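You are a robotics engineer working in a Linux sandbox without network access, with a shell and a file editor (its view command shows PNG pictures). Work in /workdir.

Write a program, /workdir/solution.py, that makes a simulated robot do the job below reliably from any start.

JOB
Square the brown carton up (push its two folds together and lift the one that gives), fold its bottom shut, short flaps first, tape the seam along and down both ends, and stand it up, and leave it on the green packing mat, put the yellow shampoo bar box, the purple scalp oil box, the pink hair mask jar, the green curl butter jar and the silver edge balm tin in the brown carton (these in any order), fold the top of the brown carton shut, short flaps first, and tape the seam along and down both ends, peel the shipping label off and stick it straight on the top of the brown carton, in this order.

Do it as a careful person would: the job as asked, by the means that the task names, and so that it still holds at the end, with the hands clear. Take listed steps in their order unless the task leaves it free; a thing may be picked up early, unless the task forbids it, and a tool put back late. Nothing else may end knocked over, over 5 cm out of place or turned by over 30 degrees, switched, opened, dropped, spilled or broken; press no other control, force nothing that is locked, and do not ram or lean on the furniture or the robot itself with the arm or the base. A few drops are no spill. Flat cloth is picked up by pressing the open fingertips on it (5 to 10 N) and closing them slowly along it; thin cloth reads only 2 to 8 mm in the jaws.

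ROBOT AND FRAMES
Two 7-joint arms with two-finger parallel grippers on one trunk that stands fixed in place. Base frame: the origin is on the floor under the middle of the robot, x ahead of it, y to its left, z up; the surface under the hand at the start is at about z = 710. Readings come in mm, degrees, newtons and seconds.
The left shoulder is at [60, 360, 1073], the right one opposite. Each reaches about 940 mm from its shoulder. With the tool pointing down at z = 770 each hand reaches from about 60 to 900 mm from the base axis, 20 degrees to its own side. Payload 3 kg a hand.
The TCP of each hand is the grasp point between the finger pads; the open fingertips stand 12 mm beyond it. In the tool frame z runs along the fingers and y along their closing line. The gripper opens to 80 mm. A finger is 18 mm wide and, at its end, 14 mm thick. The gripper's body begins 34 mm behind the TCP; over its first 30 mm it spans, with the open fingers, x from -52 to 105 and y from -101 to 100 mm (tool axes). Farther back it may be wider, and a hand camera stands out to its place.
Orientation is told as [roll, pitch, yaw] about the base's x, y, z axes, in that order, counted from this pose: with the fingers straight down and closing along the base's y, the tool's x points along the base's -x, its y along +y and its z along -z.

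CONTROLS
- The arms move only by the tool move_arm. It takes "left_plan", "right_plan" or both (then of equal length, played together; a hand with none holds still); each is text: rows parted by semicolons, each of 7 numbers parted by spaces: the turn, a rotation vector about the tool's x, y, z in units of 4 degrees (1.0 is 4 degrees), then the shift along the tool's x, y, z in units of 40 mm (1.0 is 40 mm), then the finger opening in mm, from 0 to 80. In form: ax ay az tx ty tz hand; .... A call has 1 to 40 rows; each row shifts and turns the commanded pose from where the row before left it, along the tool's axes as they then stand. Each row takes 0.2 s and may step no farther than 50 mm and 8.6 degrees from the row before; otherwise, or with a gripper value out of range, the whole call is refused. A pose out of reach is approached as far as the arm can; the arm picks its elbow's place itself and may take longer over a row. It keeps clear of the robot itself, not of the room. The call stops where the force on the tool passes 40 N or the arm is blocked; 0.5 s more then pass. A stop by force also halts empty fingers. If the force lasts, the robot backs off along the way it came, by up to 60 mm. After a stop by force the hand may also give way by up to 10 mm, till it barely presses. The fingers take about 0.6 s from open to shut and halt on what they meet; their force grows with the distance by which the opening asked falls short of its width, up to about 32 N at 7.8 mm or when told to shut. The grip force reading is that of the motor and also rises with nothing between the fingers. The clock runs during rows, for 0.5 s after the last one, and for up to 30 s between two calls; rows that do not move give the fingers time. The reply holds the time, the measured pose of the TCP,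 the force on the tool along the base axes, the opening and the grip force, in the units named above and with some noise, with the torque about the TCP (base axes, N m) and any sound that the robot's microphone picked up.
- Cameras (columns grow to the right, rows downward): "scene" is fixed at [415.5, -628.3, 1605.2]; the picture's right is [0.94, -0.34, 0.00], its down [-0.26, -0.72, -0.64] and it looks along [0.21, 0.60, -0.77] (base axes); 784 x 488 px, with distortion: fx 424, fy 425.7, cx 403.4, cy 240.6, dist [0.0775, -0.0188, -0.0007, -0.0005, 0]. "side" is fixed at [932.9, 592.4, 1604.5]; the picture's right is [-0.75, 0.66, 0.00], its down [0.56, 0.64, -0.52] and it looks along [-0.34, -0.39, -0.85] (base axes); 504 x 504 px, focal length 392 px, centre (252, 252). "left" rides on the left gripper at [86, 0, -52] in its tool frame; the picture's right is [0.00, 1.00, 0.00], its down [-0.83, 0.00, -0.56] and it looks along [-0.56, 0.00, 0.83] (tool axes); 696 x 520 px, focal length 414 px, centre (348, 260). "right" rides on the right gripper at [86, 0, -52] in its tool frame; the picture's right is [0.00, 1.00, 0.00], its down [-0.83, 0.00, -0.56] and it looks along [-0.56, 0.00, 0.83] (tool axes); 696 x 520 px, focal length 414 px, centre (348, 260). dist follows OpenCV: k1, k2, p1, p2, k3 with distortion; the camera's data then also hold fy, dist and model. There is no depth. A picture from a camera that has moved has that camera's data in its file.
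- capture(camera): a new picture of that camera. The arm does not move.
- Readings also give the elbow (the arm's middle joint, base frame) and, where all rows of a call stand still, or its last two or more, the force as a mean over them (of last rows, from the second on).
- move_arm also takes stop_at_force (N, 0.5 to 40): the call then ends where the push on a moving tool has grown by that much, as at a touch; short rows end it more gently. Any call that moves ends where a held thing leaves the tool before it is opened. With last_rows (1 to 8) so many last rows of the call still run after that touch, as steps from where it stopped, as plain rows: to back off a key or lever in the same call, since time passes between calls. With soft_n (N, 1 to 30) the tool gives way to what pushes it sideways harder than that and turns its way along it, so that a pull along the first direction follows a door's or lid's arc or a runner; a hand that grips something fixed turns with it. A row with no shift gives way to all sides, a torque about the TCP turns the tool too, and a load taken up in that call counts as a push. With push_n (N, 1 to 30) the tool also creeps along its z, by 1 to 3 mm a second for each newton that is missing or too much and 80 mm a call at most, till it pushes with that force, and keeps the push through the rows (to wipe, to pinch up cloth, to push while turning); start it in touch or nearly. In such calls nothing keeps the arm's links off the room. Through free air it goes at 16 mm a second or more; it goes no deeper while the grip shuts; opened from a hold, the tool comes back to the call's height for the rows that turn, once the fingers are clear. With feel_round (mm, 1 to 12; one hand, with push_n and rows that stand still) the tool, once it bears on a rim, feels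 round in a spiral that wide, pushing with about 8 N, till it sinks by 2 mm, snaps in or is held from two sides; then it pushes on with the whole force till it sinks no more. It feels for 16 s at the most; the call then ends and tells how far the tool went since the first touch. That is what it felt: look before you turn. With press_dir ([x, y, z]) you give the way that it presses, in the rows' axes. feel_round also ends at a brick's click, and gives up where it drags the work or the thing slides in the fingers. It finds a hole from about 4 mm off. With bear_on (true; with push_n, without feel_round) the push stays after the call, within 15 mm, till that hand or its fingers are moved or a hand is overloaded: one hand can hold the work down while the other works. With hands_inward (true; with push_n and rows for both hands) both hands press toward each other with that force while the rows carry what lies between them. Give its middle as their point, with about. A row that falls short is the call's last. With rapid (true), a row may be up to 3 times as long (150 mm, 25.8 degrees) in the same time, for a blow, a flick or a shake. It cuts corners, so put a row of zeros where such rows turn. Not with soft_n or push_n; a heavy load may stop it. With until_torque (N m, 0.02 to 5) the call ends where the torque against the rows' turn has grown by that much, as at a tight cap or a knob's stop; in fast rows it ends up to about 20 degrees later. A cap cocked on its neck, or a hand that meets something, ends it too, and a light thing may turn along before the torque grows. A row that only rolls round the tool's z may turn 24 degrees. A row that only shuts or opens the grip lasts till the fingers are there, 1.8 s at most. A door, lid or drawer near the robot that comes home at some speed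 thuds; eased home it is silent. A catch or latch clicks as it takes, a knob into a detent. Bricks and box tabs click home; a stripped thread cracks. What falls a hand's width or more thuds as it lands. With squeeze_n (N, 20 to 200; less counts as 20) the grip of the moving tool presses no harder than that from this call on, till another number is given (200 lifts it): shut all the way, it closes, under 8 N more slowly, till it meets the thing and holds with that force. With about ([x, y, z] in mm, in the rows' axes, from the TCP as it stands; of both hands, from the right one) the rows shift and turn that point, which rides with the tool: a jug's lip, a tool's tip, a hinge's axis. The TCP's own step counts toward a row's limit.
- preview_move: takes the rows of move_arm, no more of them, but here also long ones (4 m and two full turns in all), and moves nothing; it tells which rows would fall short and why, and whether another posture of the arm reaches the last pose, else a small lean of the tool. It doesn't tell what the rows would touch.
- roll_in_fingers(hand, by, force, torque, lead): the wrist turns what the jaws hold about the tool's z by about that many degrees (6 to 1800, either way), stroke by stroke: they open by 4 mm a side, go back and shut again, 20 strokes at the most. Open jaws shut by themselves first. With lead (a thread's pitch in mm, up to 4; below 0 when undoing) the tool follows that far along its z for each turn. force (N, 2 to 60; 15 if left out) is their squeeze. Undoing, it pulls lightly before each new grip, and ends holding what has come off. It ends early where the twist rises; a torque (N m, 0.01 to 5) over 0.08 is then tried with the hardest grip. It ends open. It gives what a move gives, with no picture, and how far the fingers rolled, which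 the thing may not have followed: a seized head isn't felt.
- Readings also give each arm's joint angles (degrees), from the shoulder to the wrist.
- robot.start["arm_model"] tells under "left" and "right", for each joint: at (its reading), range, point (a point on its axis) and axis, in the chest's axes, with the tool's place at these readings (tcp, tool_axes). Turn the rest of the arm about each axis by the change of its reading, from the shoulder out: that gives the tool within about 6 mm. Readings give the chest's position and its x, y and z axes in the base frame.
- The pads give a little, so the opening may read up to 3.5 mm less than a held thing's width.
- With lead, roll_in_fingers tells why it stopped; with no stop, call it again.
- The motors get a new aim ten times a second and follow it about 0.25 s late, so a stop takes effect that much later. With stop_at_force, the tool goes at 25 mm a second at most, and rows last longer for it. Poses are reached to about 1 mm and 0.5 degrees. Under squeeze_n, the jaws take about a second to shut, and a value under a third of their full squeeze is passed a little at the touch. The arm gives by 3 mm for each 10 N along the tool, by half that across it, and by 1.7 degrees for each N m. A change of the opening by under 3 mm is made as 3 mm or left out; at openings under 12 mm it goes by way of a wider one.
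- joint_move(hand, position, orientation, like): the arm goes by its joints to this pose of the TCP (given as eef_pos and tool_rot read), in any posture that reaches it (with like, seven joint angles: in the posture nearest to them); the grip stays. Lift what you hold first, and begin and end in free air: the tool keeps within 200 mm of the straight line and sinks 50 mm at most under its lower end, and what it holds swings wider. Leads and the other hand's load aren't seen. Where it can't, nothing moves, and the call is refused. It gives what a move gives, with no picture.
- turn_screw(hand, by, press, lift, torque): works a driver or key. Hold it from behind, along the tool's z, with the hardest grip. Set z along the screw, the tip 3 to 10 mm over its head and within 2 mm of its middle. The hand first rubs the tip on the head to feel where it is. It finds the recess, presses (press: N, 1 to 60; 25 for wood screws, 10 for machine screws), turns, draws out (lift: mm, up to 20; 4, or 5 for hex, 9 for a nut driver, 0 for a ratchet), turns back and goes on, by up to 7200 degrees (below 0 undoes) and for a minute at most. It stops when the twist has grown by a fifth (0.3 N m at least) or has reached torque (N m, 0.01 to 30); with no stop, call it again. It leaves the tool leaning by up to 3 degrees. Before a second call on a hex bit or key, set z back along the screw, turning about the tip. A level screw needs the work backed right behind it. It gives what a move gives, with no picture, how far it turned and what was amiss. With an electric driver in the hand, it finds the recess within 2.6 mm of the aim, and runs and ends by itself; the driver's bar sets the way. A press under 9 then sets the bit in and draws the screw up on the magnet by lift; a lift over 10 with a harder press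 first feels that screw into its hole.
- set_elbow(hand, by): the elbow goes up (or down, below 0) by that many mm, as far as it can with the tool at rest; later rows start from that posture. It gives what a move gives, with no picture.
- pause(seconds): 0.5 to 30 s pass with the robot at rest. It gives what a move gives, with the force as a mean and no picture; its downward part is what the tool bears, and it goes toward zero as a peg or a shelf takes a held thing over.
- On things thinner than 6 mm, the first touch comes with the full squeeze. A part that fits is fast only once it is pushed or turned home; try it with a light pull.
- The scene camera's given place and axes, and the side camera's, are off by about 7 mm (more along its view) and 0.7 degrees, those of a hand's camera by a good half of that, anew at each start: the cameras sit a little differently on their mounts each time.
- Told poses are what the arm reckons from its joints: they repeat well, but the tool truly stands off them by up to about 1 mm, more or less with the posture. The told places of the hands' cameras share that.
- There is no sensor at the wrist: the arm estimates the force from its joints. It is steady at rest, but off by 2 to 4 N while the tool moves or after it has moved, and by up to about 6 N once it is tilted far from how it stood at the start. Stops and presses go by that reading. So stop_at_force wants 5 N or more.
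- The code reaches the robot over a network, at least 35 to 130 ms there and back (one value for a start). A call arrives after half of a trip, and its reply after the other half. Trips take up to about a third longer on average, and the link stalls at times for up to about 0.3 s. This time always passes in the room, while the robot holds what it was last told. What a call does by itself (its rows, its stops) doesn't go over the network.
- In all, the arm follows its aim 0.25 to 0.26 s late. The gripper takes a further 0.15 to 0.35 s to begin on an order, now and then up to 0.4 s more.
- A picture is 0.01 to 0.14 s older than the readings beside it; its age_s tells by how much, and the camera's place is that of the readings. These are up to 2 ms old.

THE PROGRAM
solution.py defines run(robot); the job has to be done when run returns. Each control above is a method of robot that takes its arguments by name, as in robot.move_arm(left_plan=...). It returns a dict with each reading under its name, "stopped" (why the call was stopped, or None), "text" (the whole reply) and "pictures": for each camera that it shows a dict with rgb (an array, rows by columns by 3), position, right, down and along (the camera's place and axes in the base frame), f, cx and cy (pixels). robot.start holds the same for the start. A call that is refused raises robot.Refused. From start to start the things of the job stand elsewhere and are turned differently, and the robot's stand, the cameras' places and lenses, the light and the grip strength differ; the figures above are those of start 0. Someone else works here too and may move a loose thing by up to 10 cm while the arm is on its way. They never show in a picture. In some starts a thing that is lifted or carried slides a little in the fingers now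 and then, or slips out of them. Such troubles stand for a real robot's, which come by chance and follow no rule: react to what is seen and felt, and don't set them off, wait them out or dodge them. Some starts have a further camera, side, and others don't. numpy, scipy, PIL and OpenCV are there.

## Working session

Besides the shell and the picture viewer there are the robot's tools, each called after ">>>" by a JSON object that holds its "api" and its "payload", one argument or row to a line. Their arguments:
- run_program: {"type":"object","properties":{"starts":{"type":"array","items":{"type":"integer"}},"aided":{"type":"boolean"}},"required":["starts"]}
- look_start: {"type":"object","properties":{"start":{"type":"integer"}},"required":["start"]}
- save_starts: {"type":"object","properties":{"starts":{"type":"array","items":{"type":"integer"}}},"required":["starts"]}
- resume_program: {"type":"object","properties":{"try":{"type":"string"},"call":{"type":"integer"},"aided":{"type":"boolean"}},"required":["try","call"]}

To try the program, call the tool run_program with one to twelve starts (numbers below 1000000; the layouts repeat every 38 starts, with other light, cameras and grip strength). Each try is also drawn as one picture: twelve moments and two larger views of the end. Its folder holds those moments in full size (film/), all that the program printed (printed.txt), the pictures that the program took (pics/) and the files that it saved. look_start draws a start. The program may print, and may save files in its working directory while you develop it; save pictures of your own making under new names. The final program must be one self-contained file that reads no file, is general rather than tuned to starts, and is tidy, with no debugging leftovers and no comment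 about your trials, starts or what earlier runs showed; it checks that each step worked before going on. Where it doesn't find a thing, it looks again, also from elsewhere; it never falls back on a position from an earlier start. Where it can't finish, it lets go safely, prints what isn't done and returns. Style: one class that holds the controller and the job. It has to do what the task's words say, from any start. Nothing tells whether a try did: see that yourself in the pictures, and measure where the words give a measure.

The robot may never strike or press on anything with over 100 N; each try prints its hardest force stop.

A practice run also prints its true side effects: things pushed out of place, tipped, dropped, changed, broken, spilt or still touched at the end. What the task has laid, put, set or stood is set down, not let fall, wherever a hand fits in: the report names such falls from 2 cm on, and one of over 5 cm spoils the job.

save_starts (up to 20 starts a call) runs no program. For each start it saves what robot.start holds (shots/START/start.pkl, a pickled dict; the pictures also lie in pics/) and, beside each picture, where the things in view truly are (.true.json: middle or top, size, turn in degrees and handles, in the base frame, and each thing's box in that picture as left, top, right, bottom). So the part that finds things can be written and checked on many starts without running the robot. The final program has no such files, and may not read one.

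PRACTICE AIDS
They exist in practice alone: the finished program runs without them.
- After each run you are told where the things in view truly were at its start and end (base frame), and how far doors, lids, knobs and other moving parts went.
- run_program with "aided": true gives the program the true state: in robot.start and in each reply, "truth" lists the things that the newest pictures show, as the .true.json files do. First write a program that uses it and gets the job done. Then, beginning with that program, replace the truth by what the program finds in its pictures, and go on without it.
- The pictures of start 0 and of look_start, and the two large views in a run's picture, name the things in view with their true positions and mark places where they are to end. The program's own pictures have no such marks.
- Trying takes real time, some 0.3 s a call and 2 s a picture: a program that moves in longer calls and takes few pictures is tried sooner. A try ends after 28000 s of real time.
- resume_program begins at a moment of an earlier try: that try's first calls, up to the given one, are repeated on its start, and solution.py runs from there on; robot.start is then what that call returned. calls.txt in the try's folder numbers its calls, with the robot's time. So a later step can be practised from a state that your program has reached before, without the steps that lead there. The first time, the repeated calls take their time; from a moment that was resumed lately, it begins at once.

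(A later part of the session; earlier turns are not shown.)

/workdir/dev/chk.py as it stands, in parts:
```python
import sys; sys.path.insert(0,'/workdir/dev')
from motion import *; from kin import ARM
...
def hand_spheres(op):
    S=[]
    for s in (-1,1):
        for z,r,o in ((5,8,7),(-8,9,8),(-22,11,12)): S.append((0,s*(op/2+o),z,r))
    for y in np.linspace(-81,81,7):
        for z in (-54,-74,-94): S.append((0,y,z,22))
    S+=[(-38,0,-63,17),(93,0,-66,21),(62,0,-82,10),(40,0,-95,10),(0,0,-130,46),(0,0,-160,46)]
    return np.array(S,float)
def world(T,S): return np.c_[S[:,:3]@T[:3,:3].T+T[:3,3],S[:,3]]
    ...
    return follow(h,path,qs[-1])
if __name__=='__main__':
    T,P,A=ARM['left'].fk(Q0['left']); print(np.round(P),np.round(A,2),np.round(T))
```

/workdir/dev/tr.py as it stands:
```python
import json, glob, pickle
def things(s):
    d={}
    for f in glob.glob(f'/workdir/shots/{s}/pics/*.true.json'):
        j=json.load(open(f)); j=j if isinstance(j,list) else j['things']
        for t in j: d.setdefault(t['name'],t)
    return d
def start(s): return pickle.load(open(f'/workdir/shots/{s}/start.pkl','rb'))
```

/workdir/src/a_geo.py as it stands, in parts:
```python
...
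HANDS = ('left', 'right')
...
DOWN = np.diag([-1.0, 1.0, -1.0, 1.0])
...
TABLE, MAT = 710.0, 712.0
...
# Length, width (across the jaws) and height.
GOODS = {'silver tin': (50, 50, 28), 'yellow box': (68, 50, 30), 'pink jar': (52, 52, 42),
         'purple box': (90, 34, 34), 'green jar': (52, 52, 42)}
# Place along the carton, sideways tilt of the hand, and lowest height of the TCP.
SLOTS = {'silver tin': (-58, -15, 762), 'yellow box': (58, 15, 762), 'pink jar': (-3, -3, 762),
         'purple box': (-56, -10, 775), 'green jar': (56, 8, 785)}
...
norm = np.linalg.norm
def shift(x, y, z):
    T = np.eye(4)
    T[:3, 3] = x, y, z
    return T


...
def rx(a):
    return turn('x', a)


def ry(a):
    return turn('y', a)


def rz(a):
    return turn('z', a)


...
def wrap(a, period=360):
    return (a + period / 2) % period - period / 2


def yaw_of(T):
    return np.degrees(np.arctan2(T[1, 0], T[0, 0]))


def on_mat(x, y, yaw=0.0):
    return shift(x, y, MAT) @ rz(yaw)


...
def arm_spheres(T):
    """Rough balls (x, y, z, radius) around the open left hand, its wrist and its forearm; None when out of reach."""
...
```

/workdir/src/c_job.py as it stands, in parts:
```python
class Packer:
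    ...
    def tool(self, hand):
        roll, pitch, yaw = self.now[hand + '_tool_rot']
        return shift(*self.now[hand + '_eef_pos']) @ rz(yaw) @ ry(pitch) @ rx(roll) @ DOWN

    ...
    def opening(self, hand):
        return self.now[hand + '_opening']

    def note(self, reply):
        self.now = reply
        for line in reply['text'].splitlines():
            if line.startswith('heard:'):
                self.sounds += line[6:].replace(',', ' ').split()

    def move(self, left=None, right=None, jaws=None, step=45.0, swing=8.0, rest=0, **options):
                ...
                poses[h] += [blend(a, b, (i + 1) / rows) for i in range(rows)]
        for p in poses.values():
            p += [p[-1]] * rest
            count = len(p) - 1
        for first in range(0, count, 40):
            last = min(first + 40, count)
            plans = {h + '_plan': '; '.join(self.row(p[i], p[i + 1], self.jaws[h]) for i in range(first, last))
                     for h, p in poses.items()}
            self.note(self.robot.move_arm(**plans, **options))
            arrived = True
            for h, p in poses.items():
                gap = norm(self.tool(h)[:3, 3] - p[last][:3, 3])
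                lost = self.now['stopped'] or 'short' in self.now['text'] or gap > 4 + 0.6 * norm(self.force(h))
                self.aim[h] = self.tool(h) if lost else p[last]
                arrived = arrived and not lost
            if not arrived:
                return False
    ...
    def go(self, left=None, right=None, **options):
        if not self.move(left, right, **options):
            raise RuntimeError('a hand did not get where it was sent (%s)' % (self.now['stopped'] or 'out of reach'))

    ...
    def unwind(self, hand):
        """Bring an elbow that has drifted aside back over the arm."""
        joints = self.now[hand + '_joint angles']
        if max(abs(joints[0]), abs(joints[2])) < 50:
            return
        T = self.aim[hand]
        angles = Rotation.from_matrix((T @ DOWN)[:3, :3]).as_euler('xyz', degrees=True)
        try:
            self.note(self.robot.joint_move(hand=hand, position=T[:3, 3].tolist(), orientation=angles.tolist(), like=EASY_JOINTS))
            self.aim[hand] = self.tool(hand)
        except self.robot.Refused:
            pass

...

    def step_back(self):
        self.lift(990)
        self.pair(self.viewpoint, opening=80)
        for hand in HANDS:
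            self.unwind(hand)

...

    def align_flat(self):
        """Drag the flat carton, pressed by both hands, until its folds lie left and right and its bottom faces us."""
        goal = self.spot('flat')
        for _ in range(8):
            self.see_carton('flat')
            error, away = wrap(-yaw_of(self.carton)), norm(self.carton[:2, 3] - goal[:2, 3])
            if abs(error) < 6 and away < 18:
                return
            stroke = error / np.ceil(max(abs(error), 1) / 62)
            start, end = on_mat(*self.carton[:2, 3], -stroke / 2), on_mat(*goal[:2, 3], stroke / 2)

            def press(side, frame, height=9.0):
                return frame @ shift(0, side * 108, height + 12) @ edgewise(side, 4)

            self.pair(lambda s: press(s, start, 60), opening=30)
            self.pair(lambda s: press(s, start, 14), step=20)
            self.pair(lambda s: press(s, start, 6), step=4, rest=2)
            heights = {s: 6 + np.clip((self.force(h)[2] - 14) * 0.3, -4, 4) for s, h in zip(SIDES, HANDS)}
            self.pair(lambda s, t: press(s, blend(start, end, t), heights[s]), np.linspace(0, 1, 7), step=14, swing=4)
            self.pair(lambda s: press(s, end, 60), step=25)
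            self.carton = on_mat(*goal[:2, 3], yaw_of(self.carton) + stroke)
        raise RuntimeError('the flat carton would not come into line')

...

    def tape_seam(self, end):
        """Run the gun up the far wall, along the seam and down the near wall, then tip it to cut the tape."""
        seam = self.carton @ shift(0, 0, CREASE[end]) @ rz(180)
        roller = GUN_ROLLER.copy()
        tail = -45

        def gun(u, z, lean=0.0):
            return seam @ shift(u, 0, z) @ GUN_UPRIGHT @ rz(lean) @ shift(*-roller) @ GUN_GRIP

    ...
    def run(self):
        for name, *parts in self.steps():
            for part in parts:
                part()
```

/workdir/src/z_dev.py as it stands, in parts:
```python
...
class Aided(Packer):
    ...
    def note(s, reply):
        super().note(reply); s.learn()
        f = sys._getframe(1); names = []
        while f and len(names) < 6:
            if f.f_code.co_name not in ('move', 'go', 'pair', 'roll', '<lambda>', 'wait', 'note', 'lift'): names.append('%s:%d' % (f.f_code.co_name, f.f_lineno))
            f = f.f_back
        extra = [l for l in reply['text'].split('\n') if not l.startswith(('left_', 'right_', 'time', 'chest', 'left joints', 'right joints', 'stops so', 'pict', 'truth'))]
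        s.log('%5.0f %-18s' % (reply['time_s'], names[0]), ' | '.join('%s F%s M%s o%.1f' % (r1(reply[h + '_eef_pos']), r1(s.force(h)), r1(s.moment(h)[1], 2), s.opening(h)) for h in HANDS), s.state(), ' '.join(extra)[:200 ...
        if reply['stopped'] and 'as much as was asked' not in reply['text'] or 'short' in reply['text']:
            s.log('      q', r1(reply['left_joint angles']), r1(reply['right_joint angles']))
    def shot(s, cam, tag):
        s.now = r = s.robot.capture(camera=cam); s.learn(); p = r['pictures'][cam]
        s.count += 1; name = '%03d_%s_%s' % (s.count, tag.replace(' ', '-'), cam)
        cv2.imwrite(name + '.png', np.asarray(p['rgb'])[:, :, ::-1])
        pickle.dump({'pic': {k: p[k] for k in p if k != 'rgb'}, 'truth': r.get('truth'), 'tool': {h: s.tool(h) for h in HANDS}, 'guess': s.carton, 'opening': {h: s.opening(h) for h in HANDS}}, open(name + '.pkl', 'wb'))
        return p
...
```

>>> {"api": "run_program", "payload": {
  "starts": [0,1,4,6,11,33],
  "aided": true
}}

```text
start 0: the program crashed; ended at 2 s after 2 calls; force stops 0; side effects: none; picture: runs/054_start0/film.png
truly, at the start (base frame, mm): brown carton middle [675.0, 123.0, 714.0], turned -85.0 degrees; green packing mat top [660.0, 55.0, 712.0], turned -90.0 degrees; yellow shampoo bar box middle [687.0, 489.0, 725.0], turned -23.0 degrees; brown carton inside top [631.0, 119.0, 790.0], turned -85.0 degrees; purple scalp oil box middle [729.0, 384.0, 727.0], turned -65.0 degrees; pink hair mask jar middle [592.0, 341.0, 731.0], turned 34.0 degrees; green curl butter jar middle [403.0, 332.0, 731.0], turned 111.0 degrees; silver edge balm tin middle [920.0, 211.0, 724.0], turned 70.0 degrees; shipping label middle [706.0, -417.0, 785.0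], turned -95.0 degrees; brown carton back bottom flap middle [600.0, -34.0, 723.0], turned to 0.0 degrees (shut 90.0, open 0.0); brown carton right bottom flap middle [607.0, -64.0, 716.0], turned to -0.0 degrees (shut 90.0, open 0.0); brown carton back wall middle [689.0, -26.0, 723.0], turned to 178.0 degrees (shut 90.0, open 0.0); brown carton front bottom flap middle [586.0, 115.0, 714.0], turned to 0.0 degrees (shut 90.0, open 0.0); brown carton right wall middle [692.0, -56.0, 716.0], turned to 2.0 degrees (shut 90.0, open 0.0); brown carton left bottom flap middle [588.0, 146.0, 720.0], turned to 0.0 degrees (shut 90.0, open 0.0); red tape gun middle [620.0, -250.0, 739.0], turned 0.0 degrees
truly, at the end (base frame, mm): brown carton middle [675.0, 123.0, 714.0], turned -85.0 degrees; green packing mat top [660.0, 55.0, 712.0], turned -90.0 degrees; yellow shampoo bar box middle [687.0, 489.0, 725.0], turned -23.0 degrees; brown carton inside top [631.0, 119.0, 790.0], turned -85.0 degrees; purple scalp oil box middle [729.0, 384.0, 727.0], turned -65.0 degrees; pink hair mask jar middle [592.0, 341.0, 731.0], turned 34.0 degrees; green curl butter jar middle [403.0, 332.0, 731.0], turned 111.0 degrees; silver edge balm tin middle [920.0, 211.0, 724.0], turned 70.0 degrees; shipping label middle [706.0, -417.0, 785.0], turned -95.0 degrees; red tape gun middle [620.0, -250.0, 739.0], turned 0.0 degrees
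truly, parts that move: brown carton back bottom flap turns from 90 (shut) to 0 (open) degrees: 0 at the start, 0 to 0 on the way, 0 at the end; brown carton right bottom flap turns from 90 (shut) to 0 (open) degrees: -0 at the start, -0 to -0 on the way, -0 at the end; brown carton back wall turns from 90 (shut) to 0 (open) degrees: 178 at the start, 178 to 178 on the way, 178 at the end; brown carton front bottom flap turns from 90 (shut) to 0 (open) degrees: 0 at the start, 0 to 0 on the way, 0 at the end; brown carton right wall turns from 90 (shut) to 0 (open) degrees: 2 at the start, 2 to 2 on the way, 2 at the end; brown carton left bottom flap turns from 90 (shut) to 0 (open) degrees: 0 at the start, 0 to 0 on the way, 0 at the end
Traceback (most recent call last):
  File "solution.py", line 824, in run
    try: b.run(); print('DONE')
         ~~~~~^^
  File "solution.py", line 744, in run
    part()
    ~~~~^^
  File "solution.py", line 780, in survey
    s.go(view(430), view(-370)); s.shot('left', 'survey'); s.shot('right', 'survey')
                                 ~~~~~~^^^^^^^^^^^^^^^^^^
  File "solution.py", line 776, in shot
    pickle.dump({'pic': {k: p[k] for k in p if k != 'rgb'}, 'truth': r.get('truth'), 'tool': {h: s.tool(h) for h in HANDS}, 'guess': s.carton, 'opening': {h: s.opening(h) for h in HANDS}}, open(name + '.pkl', 'wb'))
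                                                                                                 ~~~~~~^^^
  File "solution.py", line 188, in tool
    roll, pitch, yaw = self.now[hand + '_tool_rot']
                       ~~~~~~~~^^^^^^^^^^^^^^^^^^^^
KeyError: 'left_tool_rot'

start 1: the program crashed; ended at 3 s after 2 calls; force stops 0; side effects: none; picture: runs/054_start1/film.png
truly, at the start (base frame, mm): brown carton middle [697.0, 243.0, 714.0], turned -147.0 degrees; green packing mat top [760.0, 155.0, 712.0], turned -90.0 degrees; yellow shampoo bar box middle [585.0, 519.0, 725.0], turned 135.0 degrees; brown carton inside top [673.0, 281.0, 790.0], turned -147.0 degrees; purple scalp oil box middle [792.0, 544.0, 727.0], turned -161.0 degrees; pink hair mask jar middle [881.0, 450.0, 731.0], turned 81.0 degrees; green curl butter jar middle [654.0, 613.0, 731.0], turned 45.0 degrees; silver edge balm tin middle [782.0, 408.0, 724.0], turned 80.0 degrees; shipping label middle [651.0, -298.0, 785.0], turned -99.0 degrees; brown carton right top flap middle [592.0, 74.0, 716.0], turned to -0.0 degrees (shut 90.0, open 0.0); brown carton back top flap middle [620.0, 87.0, 723.0], turned to 0.0 degrees (shut 90.0, open 0.0); brown carton back wall middle [571.0, 162.0, 723.0], turned to 178.0 degrees (shut 90.0, open 0.0); brown carton front bottom flap middle [649.0, 318.0, 714.0], turned to 0.0 degrees (shut 90.0, open 0.0); brown carton left bottom flap middle [676.0, 331.0, 720.0], turned to 0.0 degrees (shut 90.0, open 0.0); brown carton back bottom flap middle [523.0, 236.0, 723.0], turned to 0.0 degrees (shut 90.0, open 0.0); brown carton right bottom flap middle [500.0, 216.0, 716.0], turned to -0.0 degrees (shut 90.0, open 0.0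)
truly, at the end (base frame, mm): brown carton middle [697.0, 243.0, 714.0], turned -147.0 degrees; green packing mat top [760.0, 155.0, 712.0], turned -90.0 degrees; yellow shampoo bar box middle [585.0, 519.0, 725.0], turned 135.0 degrees; brown carton inside top [673.0, 281.0, 790.0], turned -147.0 degrees; purple scalp oil box middle [792.0, 544.0, 727.0], turned -161.0 degrees; pink hair mask jar middle [881.0, 450.0, 731.0], turned 81.0 degrees; green curl butter jar middle [654.0, 613.0, 731.0], turned 45.0 degrees; silver edge balm tin middle [782.0, 408.0, 724.0], turned 80.0 degrees; shipping label middle [651.0, -298.0, 785.0], turned -99.0 degrees; label feeder middle [677.0, -302.0, 747.0], turned -99.0 degrees; brown carton back bottom flap middle [523.0, 236.0, 723.0], turned to 0.0 degrees (shut 90.0, open 0.0); brown carton right bottom flap middle [500.0, 216.0, 716.0], turned to -0.0 degrees (shut 90.0, open 0.0); brown carton front bottom flap middle [649.0, 318.0, 714.0], turned to 0.0 degrees (shut 90.0, open 0.0)
truly, parts that move: brown carton right top flap turns from 90 (shut) to 0 (open) degrees: -0 at the start, -0 to -0 on the way, -0 at the end; brown carton back top flap turns from 90 (shut) to 0 (open) degrees: 0 at the start, 0 to 0 on the way, 0 at the end; brown carton back wall turns from 90 (shut) to 0 (open) degrees: 178 at the start, 178 to 178 on the way, 178 at the end; brown carton front bottom flap turns from 90 (shut) to 0 (open) degrees: 0 at the start, 0 to 0 on the way, 0 at the end; brown carton left bottom flap turns from 90 (shut) to 0 (open) degrees: 0 at the start, 0 to 0 on the way, 0 at the end; brown carton back bottom flap turns from 90 (shut) to 0 (open) degrees: 0 at the start, 0 to 0 on the way, 0 at the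 end; brown carton right bottom flap turns from 90 (shut) to 0 (open) degrees: -0 at the start, -0 to -0 on the way, -0 at the end
Traceback (most recent call last):
  File "solution.py", line 824, in run
    try: b.run(); print('DONE')
         ~~~~~^^
  File "solution.py", line 744, in run
    part()
    ~~~~^^
  File "solution.py", line 780, in survey
    s.go(view(430), view(-370)); s.shot('left', 'survey'); s.shot('right', 'survey')
                                 ~~~~~~^^^^^^^^^^^^^^^^^^
  File "solution.py", line 776, in shot
    pickle.dump({'pic': {k: p[k] for k in p if k != 'rgb'}, 'truth': r.get('truth'), 'tool': {h: s.tool(h) for h in HANDS}, 'guess': s.carton, 'opening': {h: s.opening(h) for h in HANDS}}, open(name + '.pkl', 'wb'))
                                                                                                 ~~~~~~^^^
  File "solution.py", line 188, in tool
    roll, pitch, yaw = self.now[hand + '_tool_rot']
                       ~~~~~~~~^^^^^^^^^^^^^^^^^^^^
KeyError: 'left_tool_rot'

start 4: the program crashed; ended at 2 s after 2 calls; force stops 0; side effects: none; picture: runs/054_start4/film.png
truly, at the start (base frame, mm): brown carton middle [503.0, -34.0, 715.0], turned -174.0 degrees; green packing mat top [610.0, -45.0, 712.0], turned -90.0 degrees; yellow shampoo bar box middle [499.0, 333.0, 725.0], turned -167.0 degrees; brown carton inside top [496.0, 10.0, 792.0], turned -174.0 degrees; purple scalp oil box middle [753.0, 284.0, 727.0], turned 96.0 degrees; pink hair mask jar middle [686.0, 390.0, 731.0], turned -170.0 degrees; green curl butter jar middle [460.0, 235.0, 731.0], turned -87.0 degrees; silver edge balm tin middle [615.0, 210.0, 724.0], turned -23.0 degrees; shipping label middle [511.0, -519.0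, 785.0], turned -91.0 degrees; brown carton left bottom flap middle [525.0, 53.0, 722.0], turned to 0.0 degrees (shut 90.0, open 0.0); brown carton left top flap middle [541.0, -116.0, 723.0], turned to 0.0 degrees (shut 90.0, open 0.0); brown carton front bottom flap middle [494.0, 54.0, 715.0], turned to 0.0 degrees (shut 90.0, open 0.0); brown carton front top flap middle [512.0, -123.0, 715.0], turned to 0.2 degrees (shut 90.0, open 0.0); brown carton left wall middle [533.0, -31.0, 723.0], turned to 2.0 degrees (shut 90.0, open 0.0); carton leaflet middle [894.0, -138.0, 843.0], turned -98.0 degrees; red tape gun middle [598.0, -348.0, 739.0], turned 1.0 degrees
truly, at the end (base frame, mm): green packing mat top [610.0, -45.0, 712.0], turned -90.0 degrees; yellow shampoo bar box middle [499.0, 333.0, 725.0], turned -167.0 degrees; brown carton inside top [496.0, 10.0, 792.0], turned -174.0 degrees; purple scalp oil box middle [753.0, 284.0, 727.0], turned 96.0 degrees; pink hair mask jar middle [686.0, 390.0, 731.0], turned -170.0 degrees; green curl butter jar middle [460.0, 235.0, 731.0], turned -87.0 degrees; silver edge balm tin middle [615.0, 210.0, 724.0], turned -23.0 degrees; shipping label middle [511.0, -519.0, 785.0], turned -91.0 degrees; label feeder middle [537.0, -519.0, 747.0], turned -91.0 degrees; red tape gun middle [598.0, -348.0, 739.0], turned 1.0 degrees; brown carton back top flap middle [362.0, -137.0, 720.0], turned to 0.0 degrees (shut 90.0, open 0.0)
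truly, parts that move: brown carton left bottom flap turns from 90 (shut) to 0 (open) degrees: 0 at the start, 0 to 0 on the way, 0 at the end; brown carton left top flap turns from 90 (shut) to 0 (open) degrees: 0 at the start, 0 to 0 on the way, 0 at the end; brown carton front bottom flap turns from 90 (shut) to 0 (open) degrees: 0 at the start, 0 to 0 on the way, 0 at the end; brown carton front top flap turns from 90 (shut) to 0 (open) degrees: 0.2 at the start, 0.2 to 0.2 on the way, 0.2 at the end; brown carton left wall turns from 90 (shut) to 0 (open) degrees: 2 at the start, 2 to 2 on the way, 2 at the end; brown carton back top flap turns from 90 (shut) to 0 (open) degrees: 0 at the start, 0 to 0 on the way, 0 at the end
Traceback (most recent call last):
  File "solution.py", line 824, in run
    try: b.run(); print('DONE')
         ~~~~~^^
  File "solution.py", line 744, in run
    part()
    ~~~~^^
  File "solution.py", line 780, in survey
    s.go(view(430), view(-370)); s.shot('left', 'survey'); s.shot('right', 'survey')
                                 ~~~~~~^^^^^^^^^^^^^^^^^^
  File "solution.py", line 776, in shot
    pickle.dump({'pic': {k: p[k] for k in p if k != 'rgb'}, 'truth': r.get('truth'), 'tool': {h: s.tool(h) for h in HANDS}, 'guess': s.carton, 'opening': {h: s.opening(h) for h in HANDS}}, open(name + '.pkl', 'wb'))
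                                                                                                 ~~~~~~^^^
  File "solution.py", line 188, in tool
    roll, pitch, yaw = self.now[hand + '_tool_rot']
                       ~~~~~~~~^^^^^^^^^^^^^^^^^^^^
KeyError: 'left_tool_rot'

start 6: the program crashed; ended at 2 s after 2 calls; force stops 0; side effects: none; picture: runs/054_start6/film.png
truly, at the start (base frame, mm): brown carton middle [487.0, -74.0, 714.0], turned 135.0 degrees; green packing mat top [610.0, 5.0, 712.0], turned -90.0 degrees; yellow shampoo bar box middle [410.0, 311.0, 725.0], turned -150.0 degrees; brown carton inside top [517.0, -43.0, 791.0], turned 135.0 degrees; purple scalp oil box middle [760.0, 350.0, 727.0], turned -71.0 degrees; pink hair mask jar middle [713.0, 249.0, 731.0], turned -4.0 degrees; green curl butter jar middle [621.0, 450.0, 731.0], turned -30.0 degrees; silver edge balm tin middle [534.0, 427.0, 724.0], turned -2.0 degrees; shipping label middle [503.0, -446.0, 785.0], turned -79.0 degrees; red tape gun middle [566.0, -275.0, 739.0], turned -1.0 degrees; brown carton left bottom flap middle [568.0, -36.0, 722.0], turned to 0.0 degrees (shut 90.0, open 0.0); brown carton left wall middle [508.0, -95.0, 721.0], turned to 2.0 degrees (shut 90.0, open 0.0); brown carton left top flap middle [447.0, -155.0, 720.0], turned to 0.0 degrees (shut 90.0, open 0.0); brown carton front bottom flap middle [550.0, -12.0, 715.0], turned to 0.0 degrees (shut 90.0, open 0.0); carton leaflet middle [890.0, 8.0, 843.0], turned -83.0 degrees; brown carton front top flap middle [424.0, -137.0, 713.0], turned to 0.1 degrees (shut 90.0, open 0.0)
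truly, at the end (base frame, mm): brown carton middle [487.0, -74.0, 714.0], turned 135.0 degrees; green packing mat top [610.0, 5.0, 712.0], turned -90.0 degrees; yellow shampoo bar box middle [410.0, 311.0, 725.0], turned -150.0 degrees; brown carton inside top [517.0, -43.0, 791.0], turned 135.0 degrees; purple scalp oil box middle [760.0, 350.0, 727.0], turned -71.0 degrees; pink hair mask jar middle [713.0, 249.0, 731.0], turned -4.0 degrees; green curl butter jar middle [621.0, 450.0, 731.0], turned -30.0 degrees; silver edge balm tin middle [534.0, 427.0, 724.0], turned -2.0 degrees; shipping label middle [503.0, -446.0, 785.0], turned -79.0 degrees; label feeder middle [529.0, -441.0, 747.0], turned -79.0 degrees; red tape gun middle [566.0, -275.0, 739.0], turned -1.0 degrees; brown carton left top flap middle [447.0, -155.0, 720.0], turned to 0.0 degrees (shut 90.0, open 0.0); brown carton front top flap middle [424.0, -137.0, 713.0], turned to 0.1 degrees (shut 90.0, open 0.0)
truly, parts that move: brown carton left bottom flap turns from 90 (shut) to 0 (open) degrees: 0 at the start, 0 to 0 on the way, 0 at the end; brown carton left wall turns from 90 (shut) to 0 (open) degrees: 2 at the start, 2 to 2 on the way, 2 at the end; brown carton left top flap turns from 90 (shut) to 0 (open) degrees: 0 at the start, 0 to 0 on the way, 0 at the end; brown carton front bottom flap turns from 90 (shut) to 0 (open) degrees: 0 at the start, 0 to 0 on the way, 0 at the end; brown carton front top flap turns from 90 (shut) to 0 (open) degrees: 0.1 at the start, 0.1 to 0.1 on the way, 0.1 at the end
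Traceback (most recent call last):
  File "solution.py", line 824, in run
    try: b.run(); print('DONE')
         ~~~~~^^
  File "solution.py", line 744, in run
    part()
    ~~~~^^
  File "solution.py", line 780, in survey
    s.go(view(430), view(-370)); s.shot('left', 'survey'); s.shot('right', 'survey')
                                 ~~~~~~^^^^^^^^^^^^^^^^^^
  File "solution.py", line 776, in shot
    pickle.dump({'pic': {k: p[k] for k in p if k != 'rgb'}, 'truth': r.get('truth'), 'tool': {h: s.tool(h) for h in HANDS}, 'guess': s.carton, 'opening': {h: s.opening(h) for h in HANDS}}, open(name + '.pkl', 'wb'))
                                                                                                 ~~~~~~^^^
  File "solution.py", line 188, in tool
    roll, pitch, yaw = self.now[hand + '_tool_rot']
                       ~~~~~~~~^^^^^^^^^^^^^^^^^^^^
KeyError: 'left_tool_rot'

start 11: the program crashed; ended at 2 s after 2 calls; force stops 0; side effects: none; picture: runs/054_start11/film.png
truly, at the start (base frame, mm): brown carton middle [722.0, 176.0, 714.0], turned -116.0 degrees; green packing mat top [710.0, 155.0, 712.0], turned -90.0 degrees; yellow shampoo bar box middle [657.0, 536.0, 725.0], turned 37.0 degrees; brown carton inside top [682.0, 196.0, 790.0], turned -116.0 degrees; purple scalp oil box middle [824.0, 467.0, 727.0], turned -113.0 degrees; pink hair mask jar middle [517.0, 131.0, 731.0], turned -83.0 degrees; green curl butter jar middle [460.0, 267.0, 731.0], turned -23.0 degrees; silver edge balm tin middle [713.0, 447.0, 724.0], turned 171.0 degrees; shipping label middle [641.0, -317.0, 785.0], turned -88.0 degrees; brown carton right bottom flap middle [566.0, 52.0, 716.0], turned to -0.0 degrees (shut 90.0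, open 0.0); brown carton back bottom flap middle [576.0, 81.0, 723.0], turned to 0.0 degrees (shut 90.0, open 0.0); brown carton right wall middle [642.0, 15.0, 716.0], turned to 2.0 degrees (shut 90.0, open 0.0); brown carton back wall middle [655.0, 42.0, 723.0], turned to 178.0 degrees (shut 90.0, open 0.0); brown carton right top flap middle [718.0, -23.0, 716.0], turned to -0.0 degrees (shut 90.0, open 0.0); brown carton back top flap middle [735.0, 2.0, 723.0], turned to 0.0 degrees (shut 90.0, open 0.0); label feeder middle [667.0, -316.0, 747.0], turned -88.0 degrees
truly, at the end (base frame, mm): brown carton middle [722.0, 176.0, 714.0], turned -116.0 degrees; green packing mat top [710.0, 155.0, 712.0], turned -90.0 degrees; yellow shampoo bar box middle [657.0, 536.0, 725.0], turned 37.0 degrees; brown carton inside top [682.0, 196.0, 790.0], turned -116.0 degrees; purple scalp oil box middle [824.0, 467.0, 727.0], turned -113.0 degrees; pink hair mask jar middle [517.0, 131.0, 731.0], turned -83.0 degrees; green curl butter jar middle [460.0, 267.0, 731.0], turned -23.0 degrees; silver edge balm tin middle [713.0, 447.0, 724.0], turned 171.0 degrees; shipping label middle [641.0, -317.0, 785.0], turned -88.0 degrees; label feeder middle [667.0, -316.0, 747.0], turned -88.0 degrees
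truly, parts that move: brown carton right bottom flap turns from 90 (shut) to 0 (open) degrees: -0 at the start, -0 to -0 on the way, -0 at the end; brown carton back bottom flap turns from 90 (shut) to 0 (open) degrees: 0 at the start, 0 to 0 on the way, 0 at the end; brown carton right wall turns from 90 (shut) to 0 (open) degrees: 2 at the start, 2 to 2 on the way, 2 at the end; brown carton back wall turns from 90 (shut) to 0 (open) degrees: 178 at the start, 178 to 178 on the way, 178 at the end; brown carton right top flap turns from 90 (shut) to 0 (open) degrees: -0 at the start, -0 to -0 on the way, -0 at the end; brown carton back top flap turns from 90 (shut) to 0 (open) degrees: 0 at the start, 0 to 0 on the way, 0 at the end
Traceback (most recent call last):
  File "solution.py", line 824, in run
    try: b.run(); print('DONE')
         ~~~~~^^
  File "solution.py", line 744, in run
    part()
    ~~~~^^
  File "solution.py", line 780, in survey
    s.go(view(430), view(-370)); s.shot('left', 'survey'); s.shot('right', 'survey')
                                 ~~~~~~^^^^^^^^^^^^^^^^^^
  File "solution.py", line 776, in shot
    pickle.dump({'pic': {k: p[k] for k in p if k != 'rgb'}, 'truth': r.get('truth'), 'tool': {h: s.tool(h) for h in HANDS}, 'guess': s.carton, 'opening': {h: s.opening(h) for h in HANDS}}, open(name + '.pkl', 'wb'))
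                                                                                                 ~~~~~~^^^
  File "solution.py", line 188, in tool
    roll, pitch, yaw = self.now[hand + '_tool_rot']
                       ~~~~~~~~^^^^^^^^^^^^^^^^^^^^
KeyError: 'left_tool_rot'

start 33: the program crashed; ended at 2 s after 2 calls; force stops 0; side effects: none; picture: runs/054_start33/film.png
truly, at the start (base frame, mm): brown carton middle [477.0, 107.0, 714.0], turned -6.0 degrees; green packing mat top [610.0, 55.0, 712.0], turned -90.0 degrees; yellow shampoo bar box middle [570.0, 358.0, 725.0], turned -139.0 degrees; brown carton inside top [473.0, 62.0, 790.0], turned -6.0 degrees; purple scalp oil box middle [697.0, 382.0, 727.0], turned -116.0 degrees; pink hair mask jar middle [443.0, 322.0, 731.0], turned -14.0 degrees; green curl butter jar middle [604.0, 497.0, 731.0], turned 114.0 degrees; silver edge balm tin middle [510.0, 449.0, 724.0], turned 84.0 degrees; shipping label middle [491.0, -393.0, 785.0], turned -111.0 degrees; brown carton left bottom flap middle [439.0, 25.0, 720.0], turned to 0.0 degrees (shut 90.0, open 0.0); brown carton front bottom flap middle [468.0, 18.0, 714.0], turned to 0.0 degrees (shut 90.0, open 0.0); brown carton left top flap middle [455.0, 194.0, 720.0], turned to 0.0 degrees (shut 90.0, open 0.0); brown carton front top flap middle [485.0, 195.0, 714.0], turned to 0.0 degrees (shut 90.0, open 0.0); brown carton left wall middle [447.0, 109.0, 720.0], turned to 2.0 degrees (shut 90.0, open 0.0); brown carton back top flap middle [635.0, 181.0, 723.0], turned to 0.0 degrees (shut 90.0, open 0.0); brown carton back bottom flap middle [618.0, 4.0, 723.0], turned to 0.0 degrees (shut 90.0, open 0.0)
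truly, at the end (base frame, mm): brown carton middle [477.0, 107.0, 714.0], turned -6.0 degrees; green packing mat top [610.0, 55.0, 712.0], turned -90.0 degrees; yellow shampoo bar box middle [570.0, 358.0, 725.0], turned -139.0 degrees; brown carton inside top [473.0, 62.0, 790.0], turned -6.0 degrees; purple scalp oil box middle [697.0, 382.0, 727.0], turned -116.0 degrees; pink hair mask jar middle [443.0, 322.0, 731.0], turned -14.0 degrees; green curl butter jar middle [604.0, 497.0, 731.0], turned 114.0 degrees; silver edge balm tin middle [510.0, 449.0, 724.0], turned 84.0 degrees; shipping label middle [491.0, -393.0, 785.0], turned -111.0 degrees; label feeder middle [516.0, -403.0, 747.0], turned -111.0 degrees; brown carton left top flap middle [455.0, 194.0, 720.0], turned to 0.0 degrees (shut 90.0, open 0.0); brown carton front top flap middle [485.0, 195.0, 714.0], turned to 0.0 degrees (shut 90.0, open 0.0)
truly, parts that move: brown carton left bottom flap turns from 90 (shut) to 0 (open) degrees: 0 at the start, 0 to 0 on the way, 0 at the end; brown carton front bottom flap turns from 90 (shut) to 0 (open) degrees: 0 at the start, 0 to 0 on the way, 0 at the end; brown carton left top flap turns from 90 (shut) to 0 (open) degrees: 0 at the start, 0 to 0 on the way, 0 at the end; brown carton front top flap turns from 90 (shut) to 0 (open) degrees: 0 at the start, 0 to 0 on the way, 0 at the end; brown carton left wall turns from 90 (shut) to 0 (open) degrees: 2 at the start, 2 to 2 on the way, 2 at the end; brown carton back top flap turns from 90 (shut) to 0 (open) degrees: 0 at the start, 0 to 0 on the way, 0 at the end; brown carton back bottom flap turns from 90 (shut) to 0 (open) degrees: 0 at the start, 0 to 0 on the way, 0 at the end
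Traceback (most recent call last):
  File "solution.py", line 824, in run
    try: b.run(); print('DONE')
         ~~~~~^^
  File "solution.py", line 744, in run
    part()
    ~~~~^^
  File "solution.py", line 780, in survey
    s.go(view(430), view(-370)); s.shot('left', 'survey'); s.shot('right', 'survey')
                                 ~~~~~~^^^^^^^^^^^^^^^^^^
  File "solution.py", line 776, in shot
    pickle.dump({'pic': {k: p[k] for k in p if k != 'rgb'}, 'truth': r.get('truth'), 'tool': {h: s.tool(h) for h in HANDS}, 'guess': s.carton, 'opening': {h: s.opening(h) for h in HANDS}}, open(name + '.pkl', 'wb'))
                                                                                                 ~~~~~~^^^
  File "solution.py", line 188, in tool
    roll, pitch, yaw = self.now[hand + '_tool_rot']
                       ~~~~~~~~^^^^^^^^^^^^^^^^^^^^
KeyError: 'left_tool_rot'
```

```bash
cd /workdir && sed -i 's/^        self.now = reply$/        self.now = {**self.now, **reply}/' src/c_job.py && sed -i 's/s.now = r = s.robot.capture(camera=cam); s.learn()/r = s.robot.capture(camera=cam); s.now = {**s.now, **r}; s.learn()/' src/z_dev.py && cat > dev/mock.py <<'E'
"""kinematic mock: python dev/mock.py starts..."""
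import sys; sys.path.insert(0,'/workdir/dev')
exec(open('/workdir/src/a_geo.py').read()); exec(open('/workdir/src/c_job.py').read())
import tr, aik, chk
NAMES = {'silver tin': 'silver edge balm tin', 'yellow box': 'yellow shampoo bar box', 'pink jar': 'pink hair mask jar', 'purple box': 'purple scalp oil box', 'green jar': 'green curl butter jar'}
def stack():
    f=sys._getframe(2); n=[]
    while f: n.append((f.f_code.co_name,f.f_lineno)); f=f.f_back
    return [x for x in n if x[0] not in ('move','go','pair','roll','<lambda>','wait','note','lift','move_arm','<genexpr>','<listcomp>','opening','force','moment','step_back','unwind')]
class Rob:
    class Refused(Exception): pass
    def __init__(s,k):
        s.start=tr.start(k); s.T={}; s.rows=[]; s.t=0; s.op={h:80 for h in HANDS}
        for h in HANDS:
            r,p,y=s.start[h+'_tool_rot']; s.T[h]=shift(*s.start[h+'_eef_pos'])@rz(y)@ry(p)@rx(r)@DOWN
    def reply(s):
        d={'text':'','stopped':None,'time_s':s.t}
        for h in HANDS:
            d[h+'_eef_pos']=s.T[h][:3,3].tolist(); d[h+'_tool_rot']=Rotation.from_matrix((s.T[h]@DOWN)[:3,:3]).as_euler('xyz',degrees=True).tolist()
            d[h+'_force']=[0,0,0]; d[h+'_moment']=[0,0,0]; d[h+'_opening']=s.op[h]; d[h+'_joint angles']=[0]*7
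        return d
    def move_arm(s,left_plan=None,right_plan=None,**o):
        P={h:[np.array(r.split(),float) for r in p.split(';')] for h,p in zip(HANDS,(left_plan,right_plan)) if p}
        n={len(p) for p in P.values()}; assert len(n)==1; n=n.pop(); assert n<=40
        st=stack(); tag='%s:%d'%(st[0][0],st[0][1])+('<'+st[1][0] if st[1][0]!='run' else '')
        for i in range(n):
            for h,p in P.items():
                r=p[i]; assert norm(r[:3])*4<=8.6 and norm(r[3:6])*40<=50 and 0<=r[6]<=80,(tag,r)
                D=shift(*r[3:6]*40); D[:3,:3]=Rotation.from_rotvec(np.radians(r[:3]*4)).as_matrix(); s.T[h]=s.T[h]@D; s.op[h]=r[6]
            s.rows.append((tag,dict(s.T),dict(s.op),set(P)))
        s.t+=0.2*n+0.6
        return s.reply()
    def pause(s,seconds): s.t+=seconds; return s.reply()
class Mock(Packer):
    def __init__(s,rob,k): super().__init__(rob); s.tr=tr.things(k); s.first=True; s.n=0
    def opening(s,h):
        n=[x[0] for x in stack()]
        if 'load' in n: return GOODS[s.cur][1]-1.5
        return 22 if 'tape_seam' in n else 3
    def force(s,h):
        n=stack()[0][0]
        return np.array([0,0,14. if n in('align_flat','tape_seam') else 0])
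    def moment(s,h):
        s.n+=1; s.sounds+=['rip']*8+['snap']; f=sys._getframe(1)
        return np.array([0,f.f_locals['torque'] if 'free' in f.f_locals else 0,0.])
    def survey(s):
        d=s.tr; s.mat=np.array(d['green packing mat']['top'][:2]); c=d.get('brown carton')
        if c: s.carton=on_mat(*(np.array(c['centre'][:2])+rz(c['yaw'])[:2,0]*75),c['yaw']+90)
        else: s.carton=on_mat(*s.mat,10)
    def see_carton(s,state):
        s.step_back()
        if state!='flat' and state!='lying':
            like=90 if abs(wrap(yaw_of(s.carton),180))>45 else 0
            s.carton=on_mat(*s.carton[:2,3],like+wrap(yaw_of(s.carton)-like,180))
    def see_gun(s):
        t=s.tr.get('red tape gun',{'centre':[s.mat[0]-40,s.mat[1]-295],'yaw':0}); x,y=t['centre'][:2]
        s.go(right=shift(x-70,y,985)@ry(16)@DOWN); s.gun=shift(x,y,739)@rz(t['yaw'])
    def see_label(s):
        t=s.tr['shipping label']; x,y=t['centre'][:2]
        s.go(right=shift(x-10,y,960)@ry(16)@DOWN); s.label=shift(x,y,785)@rz(t['yaw']+90)
    def see_good(s,name):
        s.cur=name; x,y=s.tr[NAMES[name]]['centre'][:2]
        s.go(shift(min(x-10,730),y,990)@ry(16)@DOWN)
        todo=list(SLOTS)[list(SLOTS).index(name):]
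        s.goods={n:shift(*s.tr[NAMES[n]]['centre'][:2],TABLE+GOODS[n][2])@rz(s.tr[NAMES[n]]['yaw']) for n in todo}
def armballs(h,T,op,q):
    return np.vstack([chk.world(T,chk.hand_spheres(op)),chk.arm_spheres(h,aik.rd(h,q))])
def check(k,Mock=Mock):
    rob=Rob(k); m=Mock(rob,k); out=[]
    try: m.run()
    except RuntimeError as e: out.append('ERR %s'%e)
    rows=rob.rows; Q={}
    for h in HANDS:
        idx=[i for i,r in enumerate(rows) if h in r[3]]; qs={}; bad={}; prev=None
        for i in idx:
            A,mg=aik.aik(h,rows[i][1][h],4)
            kk=(np.abs(A[:,0])<110)&(np.abs(A[:,2])<110); A,mg=A[kk],mg[kk]
            if len(A) and prev is not None:
                D=np.abs(A[:,None]-prev[None]); D[:,:,[0,2]]*=0.4; near=D.max(2).min(1)<30
                if near.any(): A,mg=A[near],mg[near]
                else: bad.setdefault(rows[i][0]+' JUMP',0)
            if not len(A): bad[rows[i][0]]=-1; prev=None; continue
            if mg.max()<3: bad.setdefault(rows[i][0],round(mg.max()))
            prev=A[mg>min(mg.max()-1,2)]; qs[i]=A[(np.minimum(mg,15)-0.1*np.abs(A[:,2])-0.05*np.abs(A[:,4])).argmax()]
        out+=['%s %s=%d'%(h[0],t,v) for t,v in bad.items()]; Q[h]=qs
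    cur={}; near={}
    for i,r in enumerate(rows):
        for h in HANDS:
            if i in Q[h]: cur[h]=armballs(h,r[1][h],r[2][h],Q[h][i])
        if len(cur)==2:
            c=chk.ss(cur['left'],cur['right'])
            if c<12: near[r[0]]=min(near.get(r[0],99),c)
    out+=['LR %s=%d'%x for x in near.items()]
    return out,rob.t,m.mat
if __name__=='__main__':
    import collections; agg=collections.OrderedDict()
    for k in map(int,sys.argv[1:]):
        out,t,mat=check(k)
        for o in out: a,_,b=o.partition('='); agg.setdefault(a,[]).append('%d(%s)'%(k,b))
    print('t',t)
    for a,v in agg.items(): print(a,' '.join(v) if len(v)<14 else '%d x: '%len(v)+' '.join(v[:8]))
E
time python dev/mock.py 0 1 4
```

```text
t 602.8
ERR the silver tin is out of reach 0()
l stand_bottom_up:213 0(-1) 4(-1)
LR fold_longs:275 0(5) 1(5) 4(5)
LR fold_longs:285 0(5) 1(5) 4(5)
r align_flat:150 1(-1)
r align_flat:151 1(-1)
r see_carton:51<align_flat 1(-1)
r tape_seam:343 1(-1)
r bear_on_wall:321<tape_seam 1(-1)
r bear_on_wall:325<tape_seam 1(-1)
r tape_seam:347 1(-1)
LR fold_longs:281 1(11) 4(11)
l stand_bottom_up:210 4(-1)
l set_down:195<stand_bottom_up 4(-1)
l stand_bottom_up:212 4(-1)
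r tape_seam:368 4(2)
r tape_seam:368 JUMP 4(0)
real	0m8.807s
user	0m8.803s
sys	0m0.090s
```

```bash
cd /workdir && time python dev/mock.py $(seq 0 37)
```

```text
t 603.1999999999999
ERR the silver tin is out of reach 0()
l stand_bottom_up:213 22 x: 0(-1) 4(-1) 5(-1) 6(3) 10(3) 12(3) 14(-1) 16(-1)
LR fold_longs:275 38 x: 0(5) 1(5) 2(5) 3(5) 4(5) 5(5) 6(5) 7(5)
LR fold_longs:285 38 x: 0(5) 1(5) 2(5) 3(5) 4(5) 5(5) 6(5) 7(5)
r align_flat:150 1(-1)
r align_flat:151 1(-1)
r see_carton:51<align_flat 1(-1)
r tape_seam:343 1(-1) 7(-1) 11(-1) 20(-1)
r bear_on_wall:321<tape_seam 1(-1) 7(-1) 11(-1) 20(-1)
r bear_on_wall:325<tape_seam 1(-1) 11(-1)
r tape_seam:347 1(-1) 11(-1)
LR fold_longs:281 37 x: 1(11) 2(11) 3(11) 4(11) 5(11) 6(11) 7(11) 8(11)
l stand_bottom_up:210 4(-1) 21(-1) 29(-1) 30(-1) 37(-1)
l set_down:195<stand_bottom_up 4(-1) 21(-1) 29(-1) 30(-1) 37(-1)
l stand_bottom_up:212 4(-1) 21(-1) 29(-1) 30(-1) 37(-1)
r tape_seam:368 4(2) 6(2) 10(2) 12(2) 17(2) 19(2) 21(2) 22(2) 24(2) 25(2) 30(2) 32(2) 35(2)
r tape_seam:368 JUMP 4(0) 6(0) 10(0) 12(0) 17(0) 19(0) 21(0) 22(0) 24(0) 25(0) 30(0) 32(0) 35(0)
l see_carton:51 JUMP 6(0) 10(0) 12(0) 17(0) 19(0) 22(0) 24(0) 25(0) 32(0) 35(0)
r stick_label:538 JUMP 8(0) 33(0)
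r stick_label:551 JUMP 8(0) 33(0)
r stick_label:543 17(1)
r stick_label:543 JUMP 17(0) 28(0)
r stick_label:539 JUMP 28(0)
r stick_label:551 33(3)
real	1m58.446s
user	1m58.423s
sys	0m0.094s
```

```bash
cd /workdir && cat dev/e38.py | head -60; head -c 1500 runs/045_start0/printed.txt
```

```text
class X(Base, Dbg): pass
def run(robot):
    b = X(robot)
    b.jaws = {'left': 40, 'right': 40}
    def show():
        b.now = robot.capture(camera='side')
        F = b.trueC(90, None) @ rz(-90); F[2, 3] = 0
        print([(t['name'].split()[0], np.round((inv(F) @ np.r_[t['centre'], 1])[:3]).tolist(), t['tilt']) for t in b.now['truth'] if t['name'].split()[0] in ('pink', 'green', 'yellow', 'purple', 'silver') and 'mat' not in t['name'] and t['centre'][1] < 170]); b.fl()
        return F
    def load(x, y, top, yaw, lean, u, sigma, low, width):
        T = shift(x, y, top) @ rz(yaw) @ ry(lean) @ DOWN
        b.move([shift(600, 330, 980) @ rz(yaw / 2) @ DOWN, shift(-60 * (x > 800), 0, 200) @ T], jaws={'left': 80}); b.fl('way')
        b.move(shift(0, 0, 40) @ T); b.move(T, step=20); b.fl('at')
        b.move(jaws={'left': 0}); b.move(shift(-60 * (x > 800), 0, 230) @ T, rest=1); b.st('held', ['left'], q=True)
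        b.move(shift(600, 300, 980) @ rz(yaw / 2) @ DOWN); F = show()
        P = lambda z, v=7: F @ shift(v, u, z) @ rx(sigma) @ ry(13) @ DOWN
        b.move([P(970), P(860)])
        b.move(P(low + 35), step=15); b.st('+35', ['left']); b.fl()
        b.move(P(low), step=5, stop_at_force=6); b.st('low', ['left']); b.fl()
        b.move(jaws={'left': width + 8}, rest=1); b.move([P(830), P(970)], step=25)
    load(920, 211, 738, -190, 30, -58, -15, 762, 50)
    load(687, 489, 740, -23, 13, 58, 15, 762, 50)
    load(582, 354, 752, 0, 13, -3, -3, 762, 52)
    load(729, 384, 744, -65, 13, -56, -10, 775, 34)
    load(403, 332, 752, 0, 13, 56, 8, 785, 52)
    b.move(b.eye([560, 45, 1000], [640, 45, 730], 0)); b.snap('left', 'l0'); b.move(shift(600, 300, 980) @ DOWN); show()
   F way ([562.0, 42.0, 764.0], 90.0, 90) btf=-9 ltf=-81 rbf=90 rtf=-84 rw=88
   F at ([567.0, 34.0, 764.0], 83.0, 90) btf=-8 ltf=-81 rbf=90 rtf=-83 rw=88
held t407 L [860 212 968] e[ 0.  0.5 -0.1] F[-0.4 2.4 0.4] op47.9 q[  2  42  11  83 -15  26 -171] 
   C [643.2  24.6 764. ] 83.0 87.5
[]
   F  ([567.0, 34.0, 764.0], 83.0, 90) btf=-8 ftf=-15 ltf=-81 rbf=90 rtf=-83 rw=88
+35 t416 L [643 -33 796] e[-0.3 1. -0.6] F[1.3 0.1 0.4] op47.9 
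   F  ([567.0, 34.0, 764.0], 83.0, 90) bbf=90 btf=-8 fbf=90 lbf=90 ltf=-81
low t418 L [643 -32 769] e[0. 0. 0.] F[0.8 0.7 0.3] op47.9 stopped in row 7 (left hand): the force on the tool changed by as much as was asked; the commanded pose now lies on the row's line, as far along as the tool got
   F  ([568.0, 34.0, 764.0], 82.0, 90) bbf=90 btf=-8 fbf=90 lbf=90 ltf=-81
   F way ([568.0, 33.0, 764.0], 82.0, 90) ftf=-15 ltf=-81 rtf=-83
   F at ([568.0, 33.0, 764.0], 82.0, 90) ltf=-81 rtf=-83 rw=88
held t433 L [688 490 970] e[0.7 0.6 0. ] F[ 1.6 0.4 -0.3] op49.6 q[ 6 30 -20 92  2 70 -36] 
   C [644.   22.3 764. ] 82.0 87.5
[('silver', [15.0, -63.0, 733.0], 0)]
   F  ([568.0, 33.0, 764.0], 82.0, 90) btf=-8 ftf=-15 ltf=-81 rbf=90 rtf=-83 rw=88
+35 t439 L [660 78 797] e[ 0.6 -0.5 0.2] F[-0.3 1.6 -0.4] op49.6 
   F  ([568.0, 33.0, 764.0], 82.0, 90) bbf=90 btf=-8 fbf=90 rbf=90 rtf=-83 rw=88
low t441 L [660 79 767] e[0. 0. 0.] F[1.5 1.4 0.5] op49.6 stopped in row 7 (left hand): the force on the tool changed by as much as was asked; the commanded pose now l
```

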